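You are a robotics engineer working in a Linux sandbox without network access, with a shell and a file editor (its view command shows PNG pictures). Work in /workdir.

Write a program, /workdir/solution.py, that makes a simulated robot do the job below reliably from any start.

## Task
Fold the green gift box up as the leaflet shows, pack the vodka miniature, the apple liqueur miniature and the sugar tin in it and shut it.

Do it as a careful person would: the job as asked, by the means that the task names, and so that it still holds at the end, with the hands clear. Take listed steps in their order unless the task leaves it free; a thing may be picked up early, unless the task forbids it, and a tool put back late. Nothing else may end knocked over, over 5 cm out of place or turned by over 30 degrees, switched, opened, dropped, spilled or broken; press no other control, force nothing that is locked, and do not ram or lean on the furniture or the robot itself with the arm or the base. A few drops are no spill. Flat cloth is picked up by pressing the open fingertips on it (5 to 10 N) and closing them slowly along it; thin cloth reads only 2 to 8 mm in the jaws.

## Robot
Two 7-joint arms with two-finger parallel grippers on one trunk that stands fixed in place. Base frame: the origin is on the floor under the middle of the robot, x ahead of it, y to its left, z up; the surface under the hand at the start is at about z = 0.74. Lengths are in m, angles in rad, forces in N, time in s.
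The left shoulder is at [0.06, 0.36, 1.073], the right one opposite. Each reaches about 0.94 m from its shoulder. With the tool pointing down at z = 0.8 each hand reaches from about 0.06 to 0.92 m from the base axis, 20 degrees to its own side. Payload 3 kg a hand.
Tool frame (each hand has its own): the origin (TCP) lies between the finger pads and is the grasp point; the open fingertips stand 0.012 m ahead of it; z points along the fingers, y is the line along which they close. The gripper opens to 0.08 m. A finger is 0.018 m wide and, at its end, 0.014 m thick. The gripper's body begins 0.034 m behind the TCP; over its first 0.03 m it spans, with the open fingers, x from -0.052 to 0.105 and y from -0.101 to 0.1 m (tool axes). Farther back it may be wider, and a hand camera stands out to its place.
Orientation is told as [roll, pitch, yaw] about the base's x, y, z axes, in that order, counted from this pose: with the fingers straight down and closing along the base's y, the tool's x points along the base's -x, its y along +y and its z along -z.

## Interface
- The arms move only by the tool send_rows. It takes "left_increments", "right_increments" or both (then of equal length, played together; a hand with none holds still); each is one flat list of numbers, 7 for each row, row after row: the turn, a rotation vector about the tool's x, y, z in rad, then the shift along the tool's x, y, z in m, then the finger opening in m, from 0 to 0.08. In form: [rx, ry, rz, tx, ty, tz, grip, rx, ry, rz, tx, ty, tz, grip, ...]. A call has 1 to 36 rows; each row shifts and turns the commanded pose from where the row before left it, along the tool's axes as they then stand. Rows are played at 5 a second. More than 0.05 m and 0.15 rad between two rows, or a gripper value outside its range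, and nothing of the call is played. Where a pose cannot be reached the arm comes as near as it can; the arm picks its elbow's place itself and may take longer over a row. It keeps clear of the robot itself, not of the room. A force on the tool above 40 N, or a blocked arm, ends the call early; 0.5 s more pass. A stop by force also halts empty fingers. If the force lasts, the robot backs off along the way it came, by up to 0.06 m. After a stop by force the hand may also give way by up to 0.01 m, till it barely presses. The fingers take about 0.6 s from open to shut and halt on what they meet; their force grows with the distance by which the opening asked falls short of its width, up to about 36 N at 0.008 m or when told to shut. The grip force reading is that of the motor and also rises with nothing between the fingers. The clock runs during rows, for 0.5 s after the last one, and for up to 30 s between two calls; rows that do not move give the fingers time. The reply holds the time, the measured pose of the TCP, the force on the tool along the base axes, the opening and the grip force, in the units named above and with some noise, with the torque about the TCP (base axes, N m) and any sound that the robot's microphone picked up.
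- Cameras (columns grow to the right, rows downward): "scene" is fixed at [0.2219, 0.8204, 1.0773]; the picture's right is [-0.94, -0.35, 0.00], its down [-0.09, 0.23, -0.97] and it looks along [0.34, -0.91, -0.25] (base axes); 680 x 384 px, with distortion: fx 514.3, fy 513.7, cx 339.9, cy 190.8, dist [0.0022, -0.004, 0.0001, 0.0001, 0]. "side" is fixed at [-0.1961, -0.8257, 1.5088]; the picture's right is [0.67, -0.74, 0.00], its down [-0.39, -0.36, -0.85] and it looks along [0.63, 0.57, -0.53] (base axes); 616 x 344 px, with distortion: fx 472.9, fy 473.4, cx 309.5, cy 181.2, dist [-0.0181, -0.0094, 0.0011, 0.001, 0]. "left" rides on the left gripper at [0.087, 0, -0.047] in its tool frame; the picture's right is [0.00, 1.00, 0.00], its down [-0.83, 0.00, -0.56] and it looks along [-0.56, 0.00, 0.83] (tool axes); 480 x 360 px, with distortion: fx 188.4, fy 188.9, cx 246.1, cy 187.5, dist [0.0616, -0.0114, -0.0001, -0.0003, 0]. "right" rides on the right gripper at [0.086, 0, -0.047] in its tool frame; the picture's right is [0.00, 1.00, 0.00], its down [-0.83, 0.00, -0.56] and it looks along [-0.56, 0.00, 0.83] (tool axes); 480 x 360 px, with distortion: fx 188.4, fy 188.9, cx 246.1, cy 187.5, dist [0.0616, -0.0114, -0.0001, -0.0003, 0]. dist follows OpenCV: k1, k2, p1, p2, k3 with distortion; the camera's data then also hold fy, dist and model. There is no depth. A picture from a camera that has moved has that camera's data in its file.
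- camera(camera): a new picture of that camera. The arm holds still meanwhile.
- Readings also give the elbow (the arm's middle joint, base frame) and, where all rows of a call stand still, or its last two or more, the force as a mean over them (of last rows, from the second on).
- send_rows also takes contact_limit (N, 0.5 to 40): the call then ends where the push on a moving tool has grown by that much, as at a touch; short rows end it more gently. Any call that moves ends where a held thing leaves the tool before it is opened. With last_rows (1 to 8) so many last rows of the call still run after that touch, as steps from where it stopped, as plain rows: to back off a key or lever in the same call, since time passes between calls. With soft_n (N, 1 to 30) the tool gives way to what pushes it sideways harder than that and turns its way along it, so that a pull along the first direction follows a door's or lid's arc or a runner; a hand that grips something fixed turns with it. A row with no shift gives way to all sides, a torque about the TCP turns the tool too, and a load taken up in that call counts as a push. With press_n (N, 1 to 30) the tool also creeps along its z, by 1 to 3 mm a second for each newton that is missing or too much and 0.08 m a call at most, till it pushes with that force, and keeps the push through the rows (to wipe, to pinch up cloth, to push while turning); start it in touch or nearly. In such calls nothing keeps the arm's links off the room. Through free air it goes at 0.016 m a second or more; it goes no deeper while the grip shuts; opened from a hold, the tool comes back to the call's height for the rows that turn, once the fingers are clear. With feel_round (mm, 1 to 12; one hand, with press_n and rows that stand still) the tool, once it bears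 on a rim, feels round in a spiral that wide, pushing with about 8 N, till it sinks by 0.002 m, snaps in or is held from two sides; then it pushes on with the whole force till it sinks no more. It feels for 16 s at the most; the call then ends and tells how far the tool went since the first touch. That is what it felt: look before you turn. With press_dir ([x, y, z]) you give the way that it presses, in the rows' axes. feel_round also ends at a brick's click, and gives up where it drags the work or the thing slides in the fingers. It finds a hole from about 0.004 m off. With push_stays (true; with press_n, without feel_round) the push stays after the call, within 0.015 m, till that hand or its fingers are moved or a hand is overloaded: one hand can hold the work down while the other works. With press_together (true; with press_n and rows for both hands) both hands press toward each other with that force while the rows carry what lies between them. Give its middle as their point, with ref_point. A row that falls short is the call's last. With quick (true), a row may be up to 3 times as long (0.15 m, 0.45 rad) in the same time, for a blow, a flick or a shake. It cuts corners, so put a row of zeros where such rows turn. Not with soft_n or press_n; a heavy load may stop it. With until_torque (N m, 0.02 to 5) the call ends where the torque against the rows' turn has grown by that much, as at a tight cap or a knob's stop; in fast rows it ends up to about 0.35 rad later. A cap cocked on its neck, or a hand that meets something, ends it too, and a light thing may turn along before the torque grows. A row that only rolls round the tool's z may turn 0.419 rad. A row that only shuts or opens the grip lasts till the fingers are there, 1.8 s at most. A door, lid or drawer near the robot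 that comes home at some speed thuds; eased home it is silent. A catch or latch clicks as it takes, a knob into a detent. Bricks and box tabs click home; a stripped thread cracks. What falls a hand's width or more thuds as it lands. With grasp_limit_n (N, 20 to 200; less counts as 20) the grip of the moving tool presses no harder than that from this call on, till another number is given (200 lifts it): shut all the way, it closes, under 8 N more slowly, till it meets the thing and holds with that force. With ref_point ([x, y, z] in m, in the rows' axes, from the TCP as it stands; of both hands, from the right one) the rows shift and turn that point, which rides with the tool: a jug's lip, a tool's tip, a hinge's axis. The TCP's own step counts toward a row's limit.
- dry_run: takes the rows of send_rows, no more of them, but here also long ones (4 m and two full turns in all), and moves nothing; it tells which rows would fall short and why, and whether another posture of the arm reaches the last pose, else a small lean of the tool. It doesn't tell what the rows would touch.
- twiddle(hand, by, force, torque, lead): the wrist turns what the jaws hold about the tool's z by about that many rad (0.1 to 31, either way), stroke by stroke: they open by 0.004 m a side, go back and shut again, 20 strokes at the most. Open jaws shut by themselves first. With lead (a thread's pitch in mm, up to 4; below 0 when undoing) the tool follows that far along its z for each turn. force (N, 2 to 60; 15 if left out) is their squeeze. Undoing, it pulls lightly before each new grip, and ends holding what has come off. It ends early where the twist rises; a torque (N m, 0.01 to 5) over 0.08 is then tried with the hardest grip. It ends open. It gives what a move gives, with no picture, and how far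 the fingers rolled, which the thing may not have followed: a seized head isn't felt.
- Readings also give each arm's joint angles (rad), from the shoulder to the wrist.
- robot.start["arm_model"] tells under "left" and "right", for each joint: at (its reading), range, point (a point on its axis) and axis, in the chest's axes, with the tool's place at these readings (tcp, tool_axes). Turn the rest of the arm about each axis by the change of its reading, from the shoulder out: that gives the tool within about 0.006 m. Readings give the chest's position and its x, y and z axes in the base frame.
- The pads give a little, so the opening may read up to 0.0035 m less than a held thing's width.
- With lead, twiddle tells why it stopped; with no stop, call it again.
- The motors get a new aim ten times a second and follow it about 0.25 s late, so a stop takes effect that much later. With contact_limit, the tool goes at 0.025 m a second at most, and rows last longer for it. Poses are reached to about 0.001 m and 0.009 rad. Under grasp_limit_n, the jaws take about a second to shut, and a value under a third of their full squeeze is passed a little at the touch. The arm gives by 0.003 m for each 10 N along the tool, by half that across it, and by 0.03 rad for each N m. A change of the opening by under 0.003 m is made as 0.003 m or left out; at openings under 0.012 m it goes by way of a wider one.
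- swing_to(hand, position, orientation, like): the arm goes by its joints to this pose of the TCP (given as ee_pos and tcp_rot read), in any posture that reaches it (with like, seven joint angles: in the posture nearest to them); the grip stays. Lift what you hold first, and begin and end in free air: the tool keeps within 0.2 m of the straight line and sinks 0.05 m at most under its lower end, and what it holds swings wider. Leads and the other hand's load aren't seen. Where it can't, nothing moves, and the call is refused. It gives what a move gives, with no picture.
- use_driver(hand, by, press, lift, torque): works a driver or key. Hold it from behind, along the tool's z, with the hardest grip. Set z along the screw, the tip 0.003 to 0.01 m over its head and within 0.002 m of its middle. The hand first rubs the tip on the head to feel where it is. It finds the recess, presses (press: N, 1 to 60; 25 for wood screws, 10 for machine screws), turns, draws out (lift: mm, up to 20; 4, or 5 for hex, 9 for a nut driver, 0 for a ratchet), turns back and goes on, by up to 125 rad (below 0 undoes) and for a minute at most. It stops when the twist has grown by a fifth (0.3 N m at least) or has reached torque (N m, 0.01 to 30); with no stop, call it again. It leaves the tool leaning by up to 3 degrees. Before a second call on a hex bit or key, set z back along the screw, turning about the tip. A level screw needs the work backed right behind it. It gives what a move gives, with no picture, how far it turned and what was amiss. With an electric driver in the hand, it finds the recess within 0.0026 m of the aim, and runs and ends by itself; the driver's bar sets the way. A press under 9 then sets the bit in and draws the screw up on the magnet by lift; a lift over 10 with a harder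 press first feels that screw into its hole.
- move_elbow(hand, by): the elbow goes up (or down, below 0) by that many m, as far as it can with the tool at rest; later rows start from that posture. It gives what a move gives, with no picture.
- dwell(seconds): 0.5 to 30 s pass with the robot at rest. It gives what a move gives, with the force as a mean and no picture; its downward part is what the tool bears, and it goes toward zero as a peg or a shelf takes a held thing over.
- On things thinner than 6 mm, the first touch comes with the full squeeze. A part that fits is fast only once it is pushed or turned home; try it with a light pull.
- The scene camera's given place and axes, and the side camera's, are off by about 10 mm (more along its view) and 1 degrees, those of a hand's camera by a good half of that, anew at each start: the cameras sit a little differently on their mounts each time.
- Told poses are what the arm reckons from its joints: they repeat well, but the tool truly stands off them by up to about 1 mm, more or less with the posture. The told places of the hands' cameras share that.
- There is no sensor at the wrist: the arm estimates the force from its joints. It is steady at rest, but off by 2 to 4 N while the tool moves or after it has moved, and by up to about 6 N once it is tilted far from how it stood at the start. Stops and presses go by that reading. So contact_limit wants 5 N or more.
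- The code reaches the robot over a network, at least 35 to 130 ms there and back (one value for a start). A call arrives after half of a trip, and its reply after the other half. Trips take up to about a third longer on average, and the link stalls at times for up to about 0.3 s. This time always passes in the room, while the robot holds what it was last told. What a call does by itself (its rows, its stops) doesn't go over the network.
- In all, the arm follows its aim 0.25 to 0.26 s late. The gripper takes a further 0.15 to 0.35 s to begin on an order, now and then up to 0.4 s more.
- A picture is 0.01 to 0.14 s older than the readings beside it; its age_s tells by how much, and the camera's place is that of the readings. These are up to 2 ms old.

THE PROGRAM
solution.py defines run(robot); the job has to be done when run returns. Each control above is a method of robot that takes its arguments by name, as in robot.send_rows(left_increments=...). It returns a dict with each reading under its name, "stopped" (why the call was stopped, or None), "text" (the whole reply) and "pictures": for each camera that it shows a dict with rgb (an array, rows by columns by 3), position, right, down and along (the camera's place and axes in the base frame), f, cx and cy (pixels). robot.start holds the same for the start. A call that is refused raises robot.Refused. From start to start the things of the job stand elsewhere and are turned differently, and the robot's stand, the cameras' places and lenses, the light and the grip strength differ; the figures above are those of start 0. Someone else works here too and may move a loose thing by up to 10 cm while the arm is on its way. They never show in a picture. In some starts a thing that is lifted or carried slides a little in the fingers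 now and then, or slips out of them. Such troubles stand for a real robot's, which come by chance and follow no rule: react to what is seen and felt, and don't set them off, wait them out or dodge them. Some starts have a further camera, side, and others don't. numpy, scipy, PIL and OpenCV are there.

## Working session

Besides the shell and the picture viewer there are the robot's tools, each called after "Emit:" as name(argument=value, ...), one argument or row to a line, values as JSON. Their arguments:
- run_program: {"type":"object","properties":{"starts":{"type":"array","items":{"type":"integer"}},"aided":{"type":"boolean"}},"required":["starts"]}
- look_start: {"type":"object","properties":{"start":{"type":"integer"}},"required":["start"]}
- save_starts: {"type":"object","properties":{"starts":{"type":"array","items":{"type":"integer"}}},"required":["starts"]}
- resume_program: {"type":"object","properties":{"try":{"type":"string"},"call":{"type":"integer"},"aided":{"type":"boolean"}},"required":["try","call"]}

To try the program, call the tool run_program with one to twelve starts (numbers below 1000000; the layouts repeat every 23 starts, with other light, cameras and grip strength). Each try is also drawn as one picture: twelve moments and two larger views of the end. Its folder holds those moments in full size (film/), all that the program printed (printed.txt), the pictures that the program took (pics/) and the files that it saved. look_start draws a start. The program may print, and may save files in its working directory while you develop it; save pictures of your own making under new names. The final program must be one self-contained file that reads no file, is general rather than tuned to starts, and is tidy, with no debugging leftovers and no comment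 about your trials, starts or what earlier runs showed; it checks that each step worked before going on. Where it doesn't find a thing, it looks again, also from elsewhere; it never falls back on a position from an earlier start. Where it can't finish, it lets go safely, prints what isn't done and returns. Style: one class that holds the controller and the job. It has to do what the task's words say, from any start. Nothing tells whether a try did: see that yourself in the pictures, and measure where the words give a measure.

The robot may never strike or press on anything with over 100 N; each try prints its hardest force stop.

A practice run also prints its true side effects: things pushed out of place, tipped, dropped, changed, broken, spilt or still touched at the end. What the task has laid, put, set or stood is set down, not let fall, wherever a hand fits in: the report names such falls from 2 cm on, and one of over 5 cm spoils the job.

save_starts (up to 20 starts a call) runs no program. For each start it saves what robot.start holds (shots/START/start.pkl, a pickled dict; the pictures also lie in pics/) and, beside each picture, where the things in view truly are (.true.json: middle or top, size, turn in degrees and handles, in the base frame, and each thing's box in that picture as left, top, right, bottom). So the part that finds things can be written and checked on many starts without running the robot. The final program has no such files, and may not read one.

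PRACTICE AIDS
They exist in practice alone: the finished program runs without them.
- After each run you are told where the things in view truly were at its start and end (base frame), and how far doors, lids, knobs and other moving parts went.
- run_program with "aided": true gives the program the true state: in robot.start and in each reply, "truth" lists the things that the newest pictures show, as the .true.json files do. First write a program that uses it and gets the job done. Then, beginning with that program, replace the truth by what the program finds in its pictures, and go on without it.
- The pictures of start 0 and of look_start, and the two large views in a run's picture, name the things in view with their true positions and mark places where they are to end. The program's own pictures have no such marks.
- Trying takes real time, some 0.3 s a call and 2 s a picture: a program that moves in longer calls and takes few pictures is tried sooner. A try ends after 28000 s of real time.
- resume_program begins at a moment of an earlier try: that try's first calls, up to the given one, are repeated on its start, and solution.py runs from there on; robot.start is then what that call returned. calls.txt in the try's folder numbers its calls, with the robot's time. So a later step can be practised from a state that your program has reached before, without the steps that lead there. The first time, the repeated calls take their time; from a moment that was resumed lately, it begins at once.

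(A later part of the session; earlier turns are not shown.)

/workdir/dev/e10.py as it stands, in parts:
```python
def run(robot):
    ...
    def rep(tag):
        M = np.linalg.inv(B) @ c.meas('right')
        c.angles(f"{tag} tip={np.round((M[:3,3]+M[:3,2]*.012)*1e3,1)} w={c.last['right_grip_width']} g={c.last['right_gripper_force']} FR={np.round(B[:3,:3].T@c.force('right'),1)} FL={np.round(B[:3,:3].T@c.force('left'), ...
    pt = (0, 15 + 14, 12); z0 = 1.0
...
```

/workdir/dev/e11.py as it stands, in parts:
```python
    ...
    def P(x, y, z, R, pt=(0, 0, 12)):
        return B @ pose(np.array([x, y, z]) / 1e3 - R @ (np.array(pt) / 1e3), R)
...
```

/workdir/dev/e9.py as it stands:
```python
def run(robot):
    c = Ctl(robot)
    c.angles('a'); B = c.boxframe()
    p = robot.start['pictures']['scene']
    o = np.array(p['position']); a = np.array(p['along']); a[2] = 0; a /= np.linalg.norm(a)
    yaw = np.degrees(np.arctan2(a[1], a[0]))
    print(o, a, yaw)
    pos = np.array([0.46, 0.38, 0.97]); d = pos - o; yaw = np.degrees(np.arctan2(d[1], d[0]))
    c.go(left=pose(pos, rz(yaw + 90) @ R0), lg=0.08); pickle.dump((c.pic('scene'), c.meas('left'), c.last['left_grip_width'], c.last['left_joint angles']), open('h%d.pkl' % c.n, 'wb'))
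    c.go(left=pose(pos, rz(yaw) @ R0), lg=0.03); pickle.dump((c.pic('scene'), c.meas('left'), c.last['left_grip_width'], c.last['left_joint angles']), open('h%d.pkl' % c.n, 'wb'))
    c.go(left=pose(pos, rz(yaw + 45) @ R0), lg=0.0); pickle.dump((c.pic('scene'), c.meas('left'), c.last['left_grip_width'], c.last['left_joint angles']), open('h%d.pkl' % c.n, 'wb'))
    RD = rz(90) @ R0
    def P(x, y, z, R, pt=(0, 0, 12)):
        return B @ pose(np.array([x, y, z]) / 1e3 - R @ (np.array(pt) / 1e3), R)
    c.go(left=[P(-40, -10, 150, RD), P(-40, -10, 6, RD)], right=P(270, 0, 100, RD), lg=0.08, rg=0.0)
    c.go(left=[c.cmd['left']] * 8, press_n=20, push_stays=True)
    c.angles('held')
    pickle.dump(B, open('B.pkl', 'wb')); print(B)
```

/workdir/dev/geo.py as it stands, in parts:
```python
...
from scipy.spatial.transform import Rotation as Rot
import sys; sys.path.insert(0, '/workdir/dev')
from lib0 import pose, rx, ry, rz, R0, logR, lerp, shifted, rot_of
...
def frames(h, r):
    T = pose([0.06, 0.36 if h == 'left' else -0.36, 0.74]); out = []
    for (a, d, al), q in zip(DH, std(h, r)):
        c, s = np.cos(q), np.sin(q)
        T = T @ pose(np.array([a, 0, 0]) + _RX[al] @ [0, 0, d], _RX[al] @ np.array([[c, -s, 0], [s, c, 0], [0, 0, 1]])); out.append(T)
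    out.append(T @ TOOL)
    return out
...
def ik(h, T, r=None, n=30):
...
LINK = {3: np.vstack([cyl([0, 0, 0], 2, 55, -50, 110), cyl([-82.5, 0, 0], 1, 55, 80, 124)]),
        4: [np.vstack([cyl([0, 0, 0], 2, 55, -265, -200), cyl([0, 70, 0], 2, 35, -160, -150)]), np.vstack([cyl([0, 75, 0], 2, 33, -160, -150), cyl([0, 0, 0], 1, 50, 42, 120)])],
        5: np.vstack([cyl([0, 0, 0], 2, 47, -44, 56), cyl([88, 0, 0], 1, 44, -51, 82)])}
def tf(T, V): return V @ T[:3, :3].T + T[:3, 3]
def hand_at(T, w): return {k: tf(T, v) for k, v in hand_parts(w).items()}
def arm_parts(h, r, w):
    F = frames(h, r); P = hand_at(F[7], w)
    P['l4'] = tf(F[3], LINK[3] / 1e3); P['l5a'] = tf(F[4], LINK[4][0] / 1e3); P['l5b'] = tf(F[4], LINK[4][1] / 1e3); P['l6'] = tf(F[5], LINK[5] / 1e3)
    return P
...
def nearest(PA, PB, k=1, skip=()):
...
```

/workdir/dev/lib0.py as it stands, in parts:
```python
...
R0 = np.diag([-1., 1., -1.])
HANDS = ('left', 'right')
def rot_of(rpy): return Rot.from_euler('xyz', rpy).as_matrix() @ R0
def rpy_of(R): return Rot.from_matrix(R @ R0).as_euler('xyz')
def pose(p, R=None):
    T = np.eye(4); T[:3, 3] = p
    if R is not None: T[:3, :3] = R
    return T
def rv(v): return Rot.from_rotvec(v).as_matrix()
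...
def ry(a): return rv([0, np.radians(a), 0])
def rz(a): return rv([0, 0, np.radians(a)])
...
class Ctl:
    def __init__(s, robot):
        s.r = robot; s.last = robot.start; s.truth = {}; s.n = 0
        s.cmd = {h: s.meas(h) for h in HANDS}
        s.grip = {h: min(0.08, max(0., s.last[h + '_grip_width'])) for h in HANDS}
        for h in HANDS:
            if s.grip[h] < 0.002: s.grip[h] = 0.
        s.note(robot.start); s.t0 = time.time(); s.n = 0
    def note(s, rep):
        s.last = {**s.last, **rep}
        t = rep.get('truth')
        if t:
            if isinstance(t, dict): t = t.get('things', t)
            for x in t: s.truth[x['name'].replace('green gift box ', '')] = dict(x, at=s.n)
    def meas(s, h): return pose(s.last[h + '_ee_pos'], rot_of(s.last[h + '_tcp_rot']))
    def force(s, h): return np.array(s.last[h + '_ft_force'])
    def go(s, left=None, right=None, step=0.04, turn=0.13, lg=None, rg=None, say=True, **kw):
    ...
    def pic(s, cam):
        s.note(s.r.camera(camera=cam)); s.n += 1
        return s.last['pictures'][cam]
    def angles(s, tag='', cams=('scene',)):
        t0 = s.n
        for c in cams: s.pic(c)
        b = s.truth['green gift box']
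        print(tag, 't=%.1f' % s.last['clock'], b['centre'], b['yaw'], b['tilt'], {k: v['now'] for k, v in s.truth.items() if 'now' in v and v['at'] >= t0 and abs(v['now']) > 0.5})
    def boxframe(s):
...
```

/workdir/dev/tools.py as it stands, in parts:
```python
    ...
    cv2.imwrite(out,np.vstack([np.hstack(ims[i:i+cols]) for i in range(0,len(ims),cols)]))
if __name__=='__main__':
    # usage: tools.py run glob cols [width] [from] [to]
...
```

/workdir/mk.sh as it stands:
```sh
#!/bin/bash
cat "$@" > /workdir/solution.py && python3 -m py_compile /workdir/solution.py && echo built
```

View /workdir/v/leaf.png

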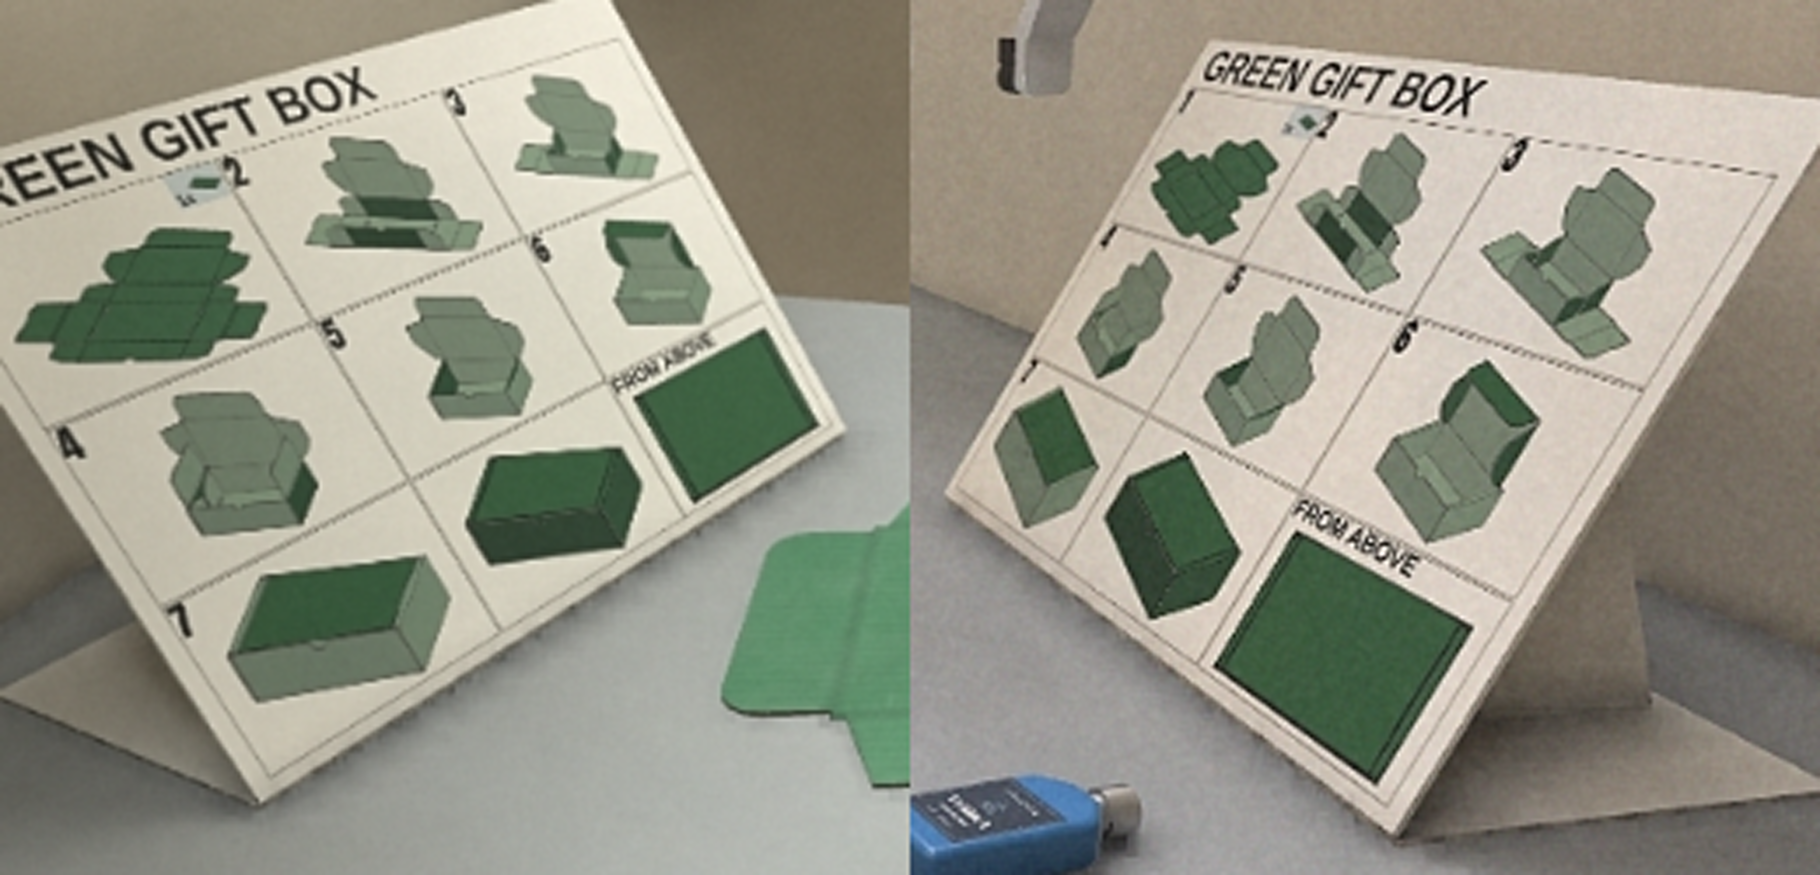

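View /workdir/v/top.png

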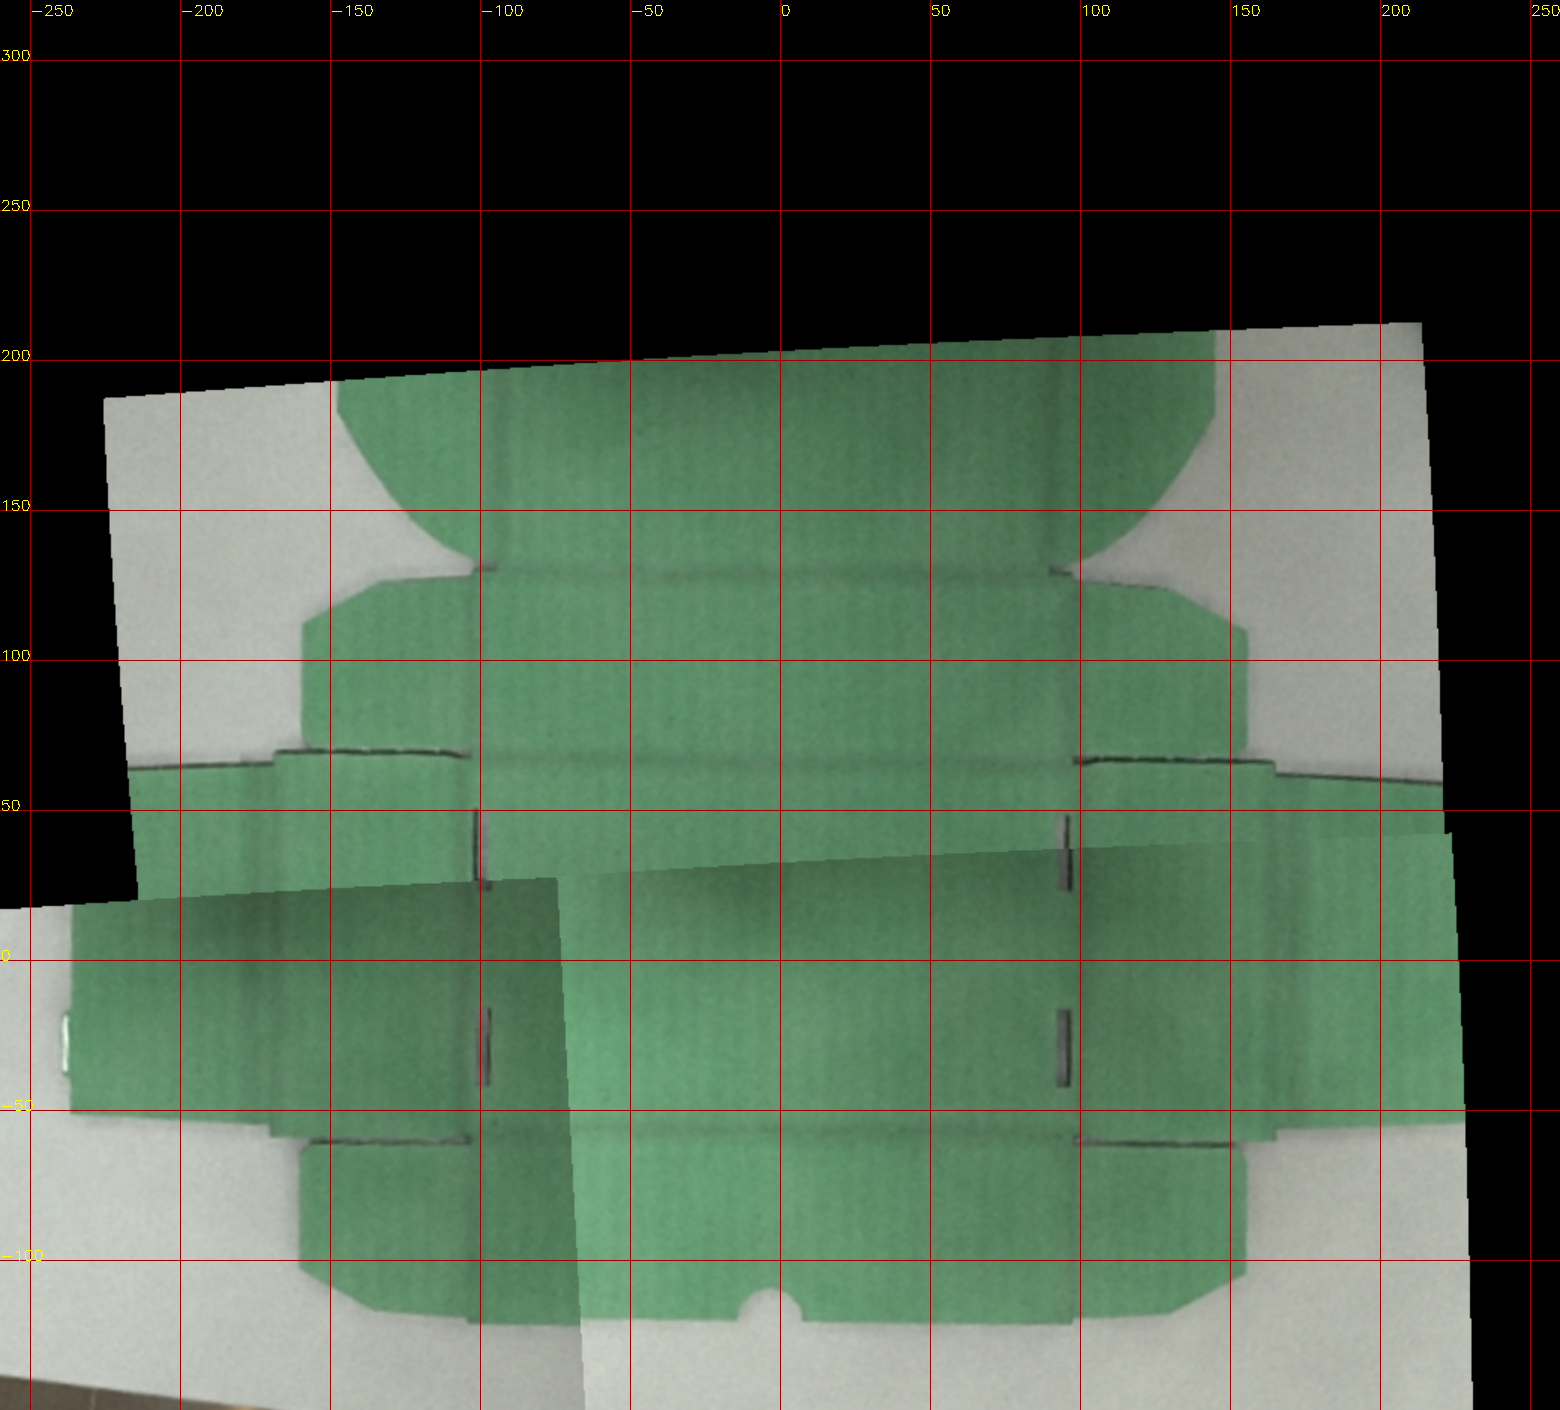

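```bash
cd /workdir && python3 - <<'E'
import re
s=open('dev/geo.py').read()
s=s.replace("""    P['l4'] = tf(F[3], LINK[3] / 1e3); P['l5a'] = tf(F[4], LINK[4][0] / 1e3); P['l5b'] = tf(F[4], LINK[4][1] / 1e3); P['l6'] = tf(F[5], LINK[5] / 1e3)""",
"""    m = FLIP[h]
    P['l4'] = tf(F[3], LINK[3] * [1, 1, m] / 1e3); P['l5a'] = tf(F[4], LINK[4][0] * [1, m, 1] / 1e3); P['l5b'] = tf(F[4], LINK[4][1] * [1, m, 1] / 1e3); P['l6'] = tf(F[5], LINK[5] * [1, 1, m] / 1e3)""")
s=s.replace("def tf(T, V)","FLIP = {'left': -1, 'right': 1}\ndef tf(T, V)")
open('dev/geo.py','w').write(s)
E
python3 /tmp/t.py
```

```text
[-0.6407 -0.2238 -0.8894] [0.9007 0.6191 0.6162] [-0.0018  0.0011 -1.5072] [ 0.0042 -0.1014  0.0572]
[(0.0, 'l5b', 'l7'), (1.2, 'l5b', 'l6'), (13.0, 'l5b', 'bbox')]
[0.7769 0.2412 0.0785] [ 0.3594  0.2683 -0.0281] [ 0.0012 -0.0005 -1.6255] [-0.0001 -0.1112 -0.0555]
[(0.0, 'l5b', 'l7'), (1.6, 'l5b', 'l6'), (14.5, 'l5b', 'bbox')]
[ 0.4719 -0.5235  0.3412] [0.5497 0.6182 0.5355] [ 0.0025 -0.0033 -1.8688] [ 0.0029  0.001  -0.2968]
[(0.0, 'l5b', 'l6'), (8.5, 'l5a', 'l6'), (20.0, 'l5b', 'l7')]
[ 0.3057  0.1379 -0.107 ] [ 1.2624 -0.0588  0.2293] [ 0.0003  0.0008 -1.9134] [ 0.0029  0.001  -0.3456]
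[(0.0, 'l5b', 'l6'), (14.6, 'l5a', 'l6'), (31.3, 'l5b', 'l7')]
```

View /workdir/v/m.png

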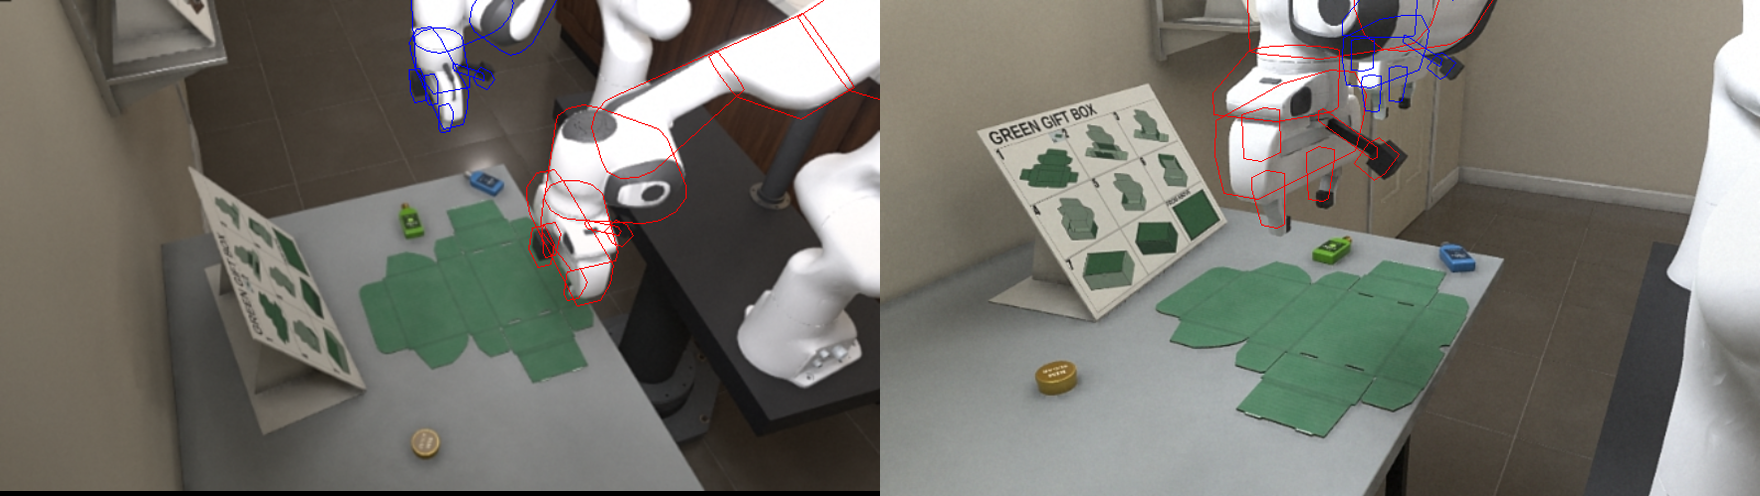

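```bash
cd /workdir
cat > dev/fake.py <<'E'
"""Kinematic stand-in for the robot: reports reach errors and arm-arm distance."""
import sys, pickle, json, glob, importlib.util, io, contextlib
sys.path.insert(0, '/workdir/dev')
from geo import *
from lib0 import rpy_of, rv
class Fake:
    class Refused(Exception): pass
    def __init__(s, n):
        s.start = pickle.load(open(f'/workdir/shots/{n}/start.pkl', 'rb'))
        s.things = sum([json.load(open(f))['things'] for f in glob.glob(f'/workdir/shots/{n}/pics/*.true.json')], [])
        s.start['truth'] = s.things
        s.q = {h: np.array(s.start[h + '_joint angles']) for h in ('left', 'right')}
        s.T = {h: pose(s.start[h + '_ee_pos'], rot_of(s.start[h + '_tcp_rot'])) for h in s.q}
        s.w = {h: .08 for h in s.q}; s.t = 0; s.n = 0; s.log = []
    def rep(s):
        o = {'clock': round(s.t, 1), 'stopped': None, 'text': '', 'truth': s.things}
        for h in s.q:
            o.update({h + '_ee_pos': s.T[h][:3, 3].copy(), h + '_tcp_rot': rpy_of(s.T[h][:3, :3]), h + '_ft_force': np.zeros(3), h + '_torque': np.zeros(3), h + '_grip_width': s.w[h], h + '_gripper_force': 0., h + '_joint angles': s.q[h]})
        return o
    def send_rows(s, left_increments=None, right_increments=None, **kw):
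        rows = {h: np.reshape(v, (-1, 7)) for h, v in (('left', left_increments), ('right', right_increments)) if v is not None}
        s.n += 1; worst = 0; near = (999,); low = (999,)
        for i in range(len(next(iter(rows.values())))):
            for h, r in rows.items():
                r = r[i]; assert np.linalg.norm(r[:3]) <= .1501 and np.linalg.norm(r[3:6]) <= .05 and 0 <= r[6] <= .08, r
                s.T[h] = s.T[h] @ pose(r[3:6], rv(r[:3])); s.w[h] = r[6]
                s.q[h], e = ik(h, s.T[h], s.q[h]); worst = max(worst, e)
            A = {h: arm_parts(h, s.q[h], s.w[h]) for h in s.q}
            near = min(near, nearest(A['left'], A['right'])[0])
            low = min([low] + [(round((V[:, 2].min() - .74) * 1e3, 1), h, k) for h in A for k, V in A[h].items() if k[0] != 'f'])
            s.t += .2
        s.t += .6
        if worst > .002 or near[0] < 15 or low[0] < 15: s.log.append(f'call {s.n}: reach err {worst*1e3:.0f} near {near} low {low}')
        return s.rep()
    def camera(s, camera):
        s.n += 1; return {'pictures': {camera: s.start['pictures'].get(camera)}, 'truth': s.things}
    def dwell(s, seconds): s.n += 1; return s.rep()
if __name__ == '__main__':
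    spec = importlib.util.spec_from_file_location('sol', '/workdir/solution.py'); m = importlib.util.module_from_spec(spec); spec.loader.exec_module(m)
    for n in sys.argv[1:]:
        f = Fake(int(n))
        with contextlib.redirect_stdout(io.StringIO()): m.run(f)
        print(n, 'calls', f.n, 't %.0f' % f.t); print('\n'.join('   ' + l for l in f.log[:8]))
E
cat > dev/e12.py <<'E'
def chain(a1, a2, s, off=1.5):
    a = np.radians([a1, a1 + a2, a1 + 2 * a2]); d = np.c_[np.cos(a), np.sin(a)]
    return np.array([103.4, 1.5]) + 62.9 * d[0] + 6.8 * d[1] + s * d[2] + off * np.array([d[2, 1], -d[2, 0]])
def run(robot):
    c = Ctl(robot)
    c.angles('a', ('scene', 'left', 'right')); B = c.boxframe()
    RD = rz(90) @ R0
    def P(x, y, z, R, pt=(0, 0, 12)):
        return B @ pose(np.array([x, y, z]) / 1e3 - R @ (np.array(pt) / 1e3), R)
    def rep(tag):
        c.angles(f"{tag} w={c.last['right_grip_width']} FR={np.round(B[:3,:3].T@c.force('right'),1)}", ('scene',))
    W = 38; pt = (0, W / 2 + 14, 12); RL = ry(-15) @ R0
    c.go(left=[P(-200, 0, 200, R0)], lg=0.08, say=0)
    c.go(left=[P(-80, 0, 100, RL, (9, 0, 12)), P(-80, 0, 6, RL, (9, 0, 12))], right=[P(245, 0, 100, RD, pt), P(241, 0, 4, RD, pt)], rg=W / 1e3, say=0)
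    c.go(left=[c.cmd['left']] * 7, press_n=18, push_stays=True, say=0)
    c.go(right=[P(238, 0, 1, RD, pt), P(230.5, 0, 1, RD, pt)], step=0.003, say=0)
    way = []
    for a in (2, 5, 10, 20, 30, 40, 50, 60):
        x, z = chain(a, 0.4 * a, 60.9, 0); way.append(P(x - np.interp(a, [0, 30], [3.5, 2]), 0, z - np.interp(a, [0, 40], [.5, 4]), RD, pt))
    c.go(right=way[:3], step=0.004, say=0); c.go(right=way[3:], step=0.015, say=0); rep('60')
    c.go(right=P(205, 0, 110, RD, pt), say=0); rep('off')
    if c.truth['right outer wall']['now'] < 10: return
    way = [P(215, 0, 62, RD, pt), P(200, 0, 62, RD, pt)]
    for a1, a2 in ((40, 14), (48, 21), (60, 26), (72, 31), (83, 37), (90, 45)):
        x, z = chain(a1, a2, 43); x = max(x, chain(a1, a2, 61)[0]); way.append(P(x, 0, z, RD, pt))
    c.go(right=way, step=0.015, say=0); rep('flat')
    way = []; g = []
    for a2 in (50, 55, 60, 65, 70):
        x, z = chain(90, a2, 29 + (a2 - 45) / 5); w = 107.5 - x; g.append(w / 1e3); way.append(P(x, 0, z, RD, (0, w / 2, 12)))
    c.go(right=way, rg=g, step=0.004, say=0); rep('70')
    way = []; g = []
    for a2 in (75, 80):
        x, z = chain(90, a2, 29 + (a2 - 45) / 5); w = 107.5 - x; g.append(w / 1e3); way.append(P(x, 0, z, RD, (0, w / 2, 12)))
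    c.go(right=way, rg=g, step=0.004, say=0); rep('80')
    c.go(right=P(100, 0, 26, RD), rg=0.010, say=0); c.go(right=[c.cmd['right']] * 3, say=0); rep('shut'); print(c.last['text'][-200:])
    c.go(rg=0.05, say=0); c.go(right=P(110, 0, 180, RD), say=0); rep('free')
E
./mk.sh dev/lib0.py dev/e12.py && python3 dev/fake.py 15 18 22 6 7
```

```text
built
15 calls 12 t 20

18 calls 12 t 21
Traceback (most recent call last):
  File "/workdir/dev/fake.py", line 42, in <module>
    with contextlib.redirect_stdout(io.StringIO()): m.run(f)
                                                    ~~~~~^^^
  File "/workdir/solution.py", line 130, in run
    if c.truth['right outer wall']['now'] < 10: return
       ~~~~~~~^^^^^^^^^^^^^^^^^^^^
KeyError: 'right outer wall'
```

```bash
cd /workdir && sed -i "/c.truth\['right outer wall'\]\['now'\] < 10/d; s/('scene',))$/('scene', 'left'))/" dev/e12.py && ./mk.sh dev/lib0.py dev/e12.py && python3 dev/fake.py 15 18 22 6 7
```

```text
built
15 calls 31 t 36
   call 15: reach err 0 near (0.0, 'l5b', 'l7') low (np.float64(33.8), 'left', 'cam')
   call 18: reach err 0 near (0.0, 'l5b', 'l7') low (np.float64(33.8), 'left', 'cam')
   call 21: reach err 0 near (8.8, 'l5b', 'l5b') low (np.float64(33.8), 'left', 'cam')
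   call 24: reach err 0 near (12.4, 'l5b', 'l5b') low (np.float64(33.8), 'left', 'cam')
   call 25: reach err 0 near (14.7, 'l5b', 'l5b') low (np.float64(33.8), 'left', 'cam')
   call 28: reach err 0 near (14.7, 'l5b', 'l5b') low (np.float64(33.8), 'left', 'cam')
   call 29: reach err 0 near (0.0, 'l5b', 'body') low (np.float64(33.8), 'left', 'cam')
18 calls 31 t 37
   call 15: reach err 0 near (7.6, 'l5b', 'l7') low (np.float64(33.8), 'left', 'cam')
   call 18: reach err 0 near (12.5, 'l5b', 'l7') low (np.float64(33.8), 'left', 'cam')
   call 29: reach err 0 near (10.2, 'l5b', 'body') low (np.float64(33.8), 'left', 'cam')
22 calls 31 t 36
   call 15: reach err 0 near (0.0, 'l5b', 'l7') low (np.float64(33.8), 'left', 'cam')
   call 18: reach err 0 near (0.7, 'l5b', 'l7') low (np.float64(33.8), 'left', 'cam')
   call 29: reach err 0 near (0.0, 'l5b', 'body') low (np.float64(33.8), 'left', 'cam')
6 calls 31 t 36

7 calls 31 t 36
   call 15: reach err 0 near (0.0, 'l5b', 'l7') low (np.float64(33.8), 'left', 'cam')
   call 18: reach err 0 near (0.0, 'l5b', 'l7') low (np.float64(33.8), 'left', 'cam')
   call 29: reach err 0 near (0.0, 'l5b', 'body') low (np.float64(33.8), 'left', 'cam')
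```

```bash
cd /workdir && python3 - <<'E'
s=open('dev/fake.py').read()
s=s.replace("    def dwell(","""    def move_elbow(s, hand, by):
        q = s.q[hand]; z0 = frames(hand, q)[3][2, 3]; sg = 1 if hand == 'left' else -1
        for _ in range(200):
            F = frames(hand, q)
            if abs(F[3][2, 3] - z0) >= abs(by): break
            n = np.linalg.svd(jac(hand, F))[2][-1] * .02
            if (frames(hand, q + n)[3][1, 3] - F[3][1, 3]) * sg * by > 0: n = -n
            q, e = ik(hand, s.T[hand], q + n)
        s.q[hand] = q; s.n += 1; s.log.append(f'elbow {hand} {np.round(q,2)} {np.round(F[3][:3,3],2)}'); return s.rep()
    def dwell(""")
s=s.replace("h + '_joint angles': s.q[h]}","h + '_joint angles': s.q[h], h + '_elbow': frames(h, s.q[h])[3][:3, 3]}").replace("round((V[:, 2].min() - .74) * 1e3, 1)","round(float(V[:, 2].min() - .74) * 1e3, 1)")
open('dev/fake.py','w').write(s)
s=open('dev/e12.py').read()
s=s.replace("""    c.go(left=[P(-80, 0, 100, RL, (9, 0, 12)), P(-80, 0, 6, RL, (9, 0, 12))], right=[P(245, 0, 100, RD, pt), P(241, 0, 4, RD, pt)], rg=W / 1e3, say=0)""",
"""    def q(t): print(t, *[(np.round(c.last[h + '_joint angles'], 2), np.round(c.last[h + '_elbow'], 2)) for h in HANDS])
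    c.go(left=P(-90, 0, 100, RL, (9, 0, 12)), right=P(245, 0, 100, RD, pt), say=0); q('before')
    for h in HANDS: c.note(robot.move_elbow(hand=h, by=-0.06))
    q('after')
    c.go(left=[P(-90, 0, 6, RL, (9, 0, 12))], right=[P(241, 0, 4, RD, pt)], rg=W / 1e3, say=0)""")
s=s.replace("rep('free')","rep('free'); q('end')")
open('dev/e12.py','w').write(s)
E
./mk.sh dev/lib0.py dev/e12.py && python3 dev/fake.py 15 18 22 6 7
```

```text
built
15 calls 34 t 37
   elbow left [-0.96  0.64  1.19  2.51 -0.85  0.45 -0.59] [0.25 0.49 1.31]
   elbow right [-0.98  0.65  1.23  2.41 -0.99  0.76  0.95] [ 0.24 -0.49  1.31]
18 calls 34 t 38
   elbow left [-0.62  0.75  1.05  2.18 -0.66  0.64 -1.03] [0.3  0.45 1.28]
   elbow right [-1.32  0.61  1.42  2.64 -1.06  0.71  1.3 ] [ 0.19 -0.53  1.32]
22 calls 34 t 38
   elbow left [-0.95  0.64  1.2   2.5  -0.8   0.47 -0.73] [0.25 0.49 1.31]
   elbow right [-1.12  0.62  1.34  2.56 -1.03  0.72  1.13] [ 0.22 -0.5   1.32]
6 calls 34 t 37
   elbow left [-0.6   0.74  1.04  2.23 -0.89  0.51 -0.28] [0.3  0.44 1.28]
   elbow right [-0.88  0.78  1.05  2.06 -0.93  0.87  0.49] [ 0.28 -0.51  1.27]
7 calls 34 t 38
   elbow left [-1.03  0.67  1.17  2.38 -0.63  0.64 -1.31] [0.24 0.51 1.3 ]
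   elbow right [-0.86  0.62  1.34  2.56 -1.03  0.72  1.67] [ 0.25 -0.46  1.32]
```

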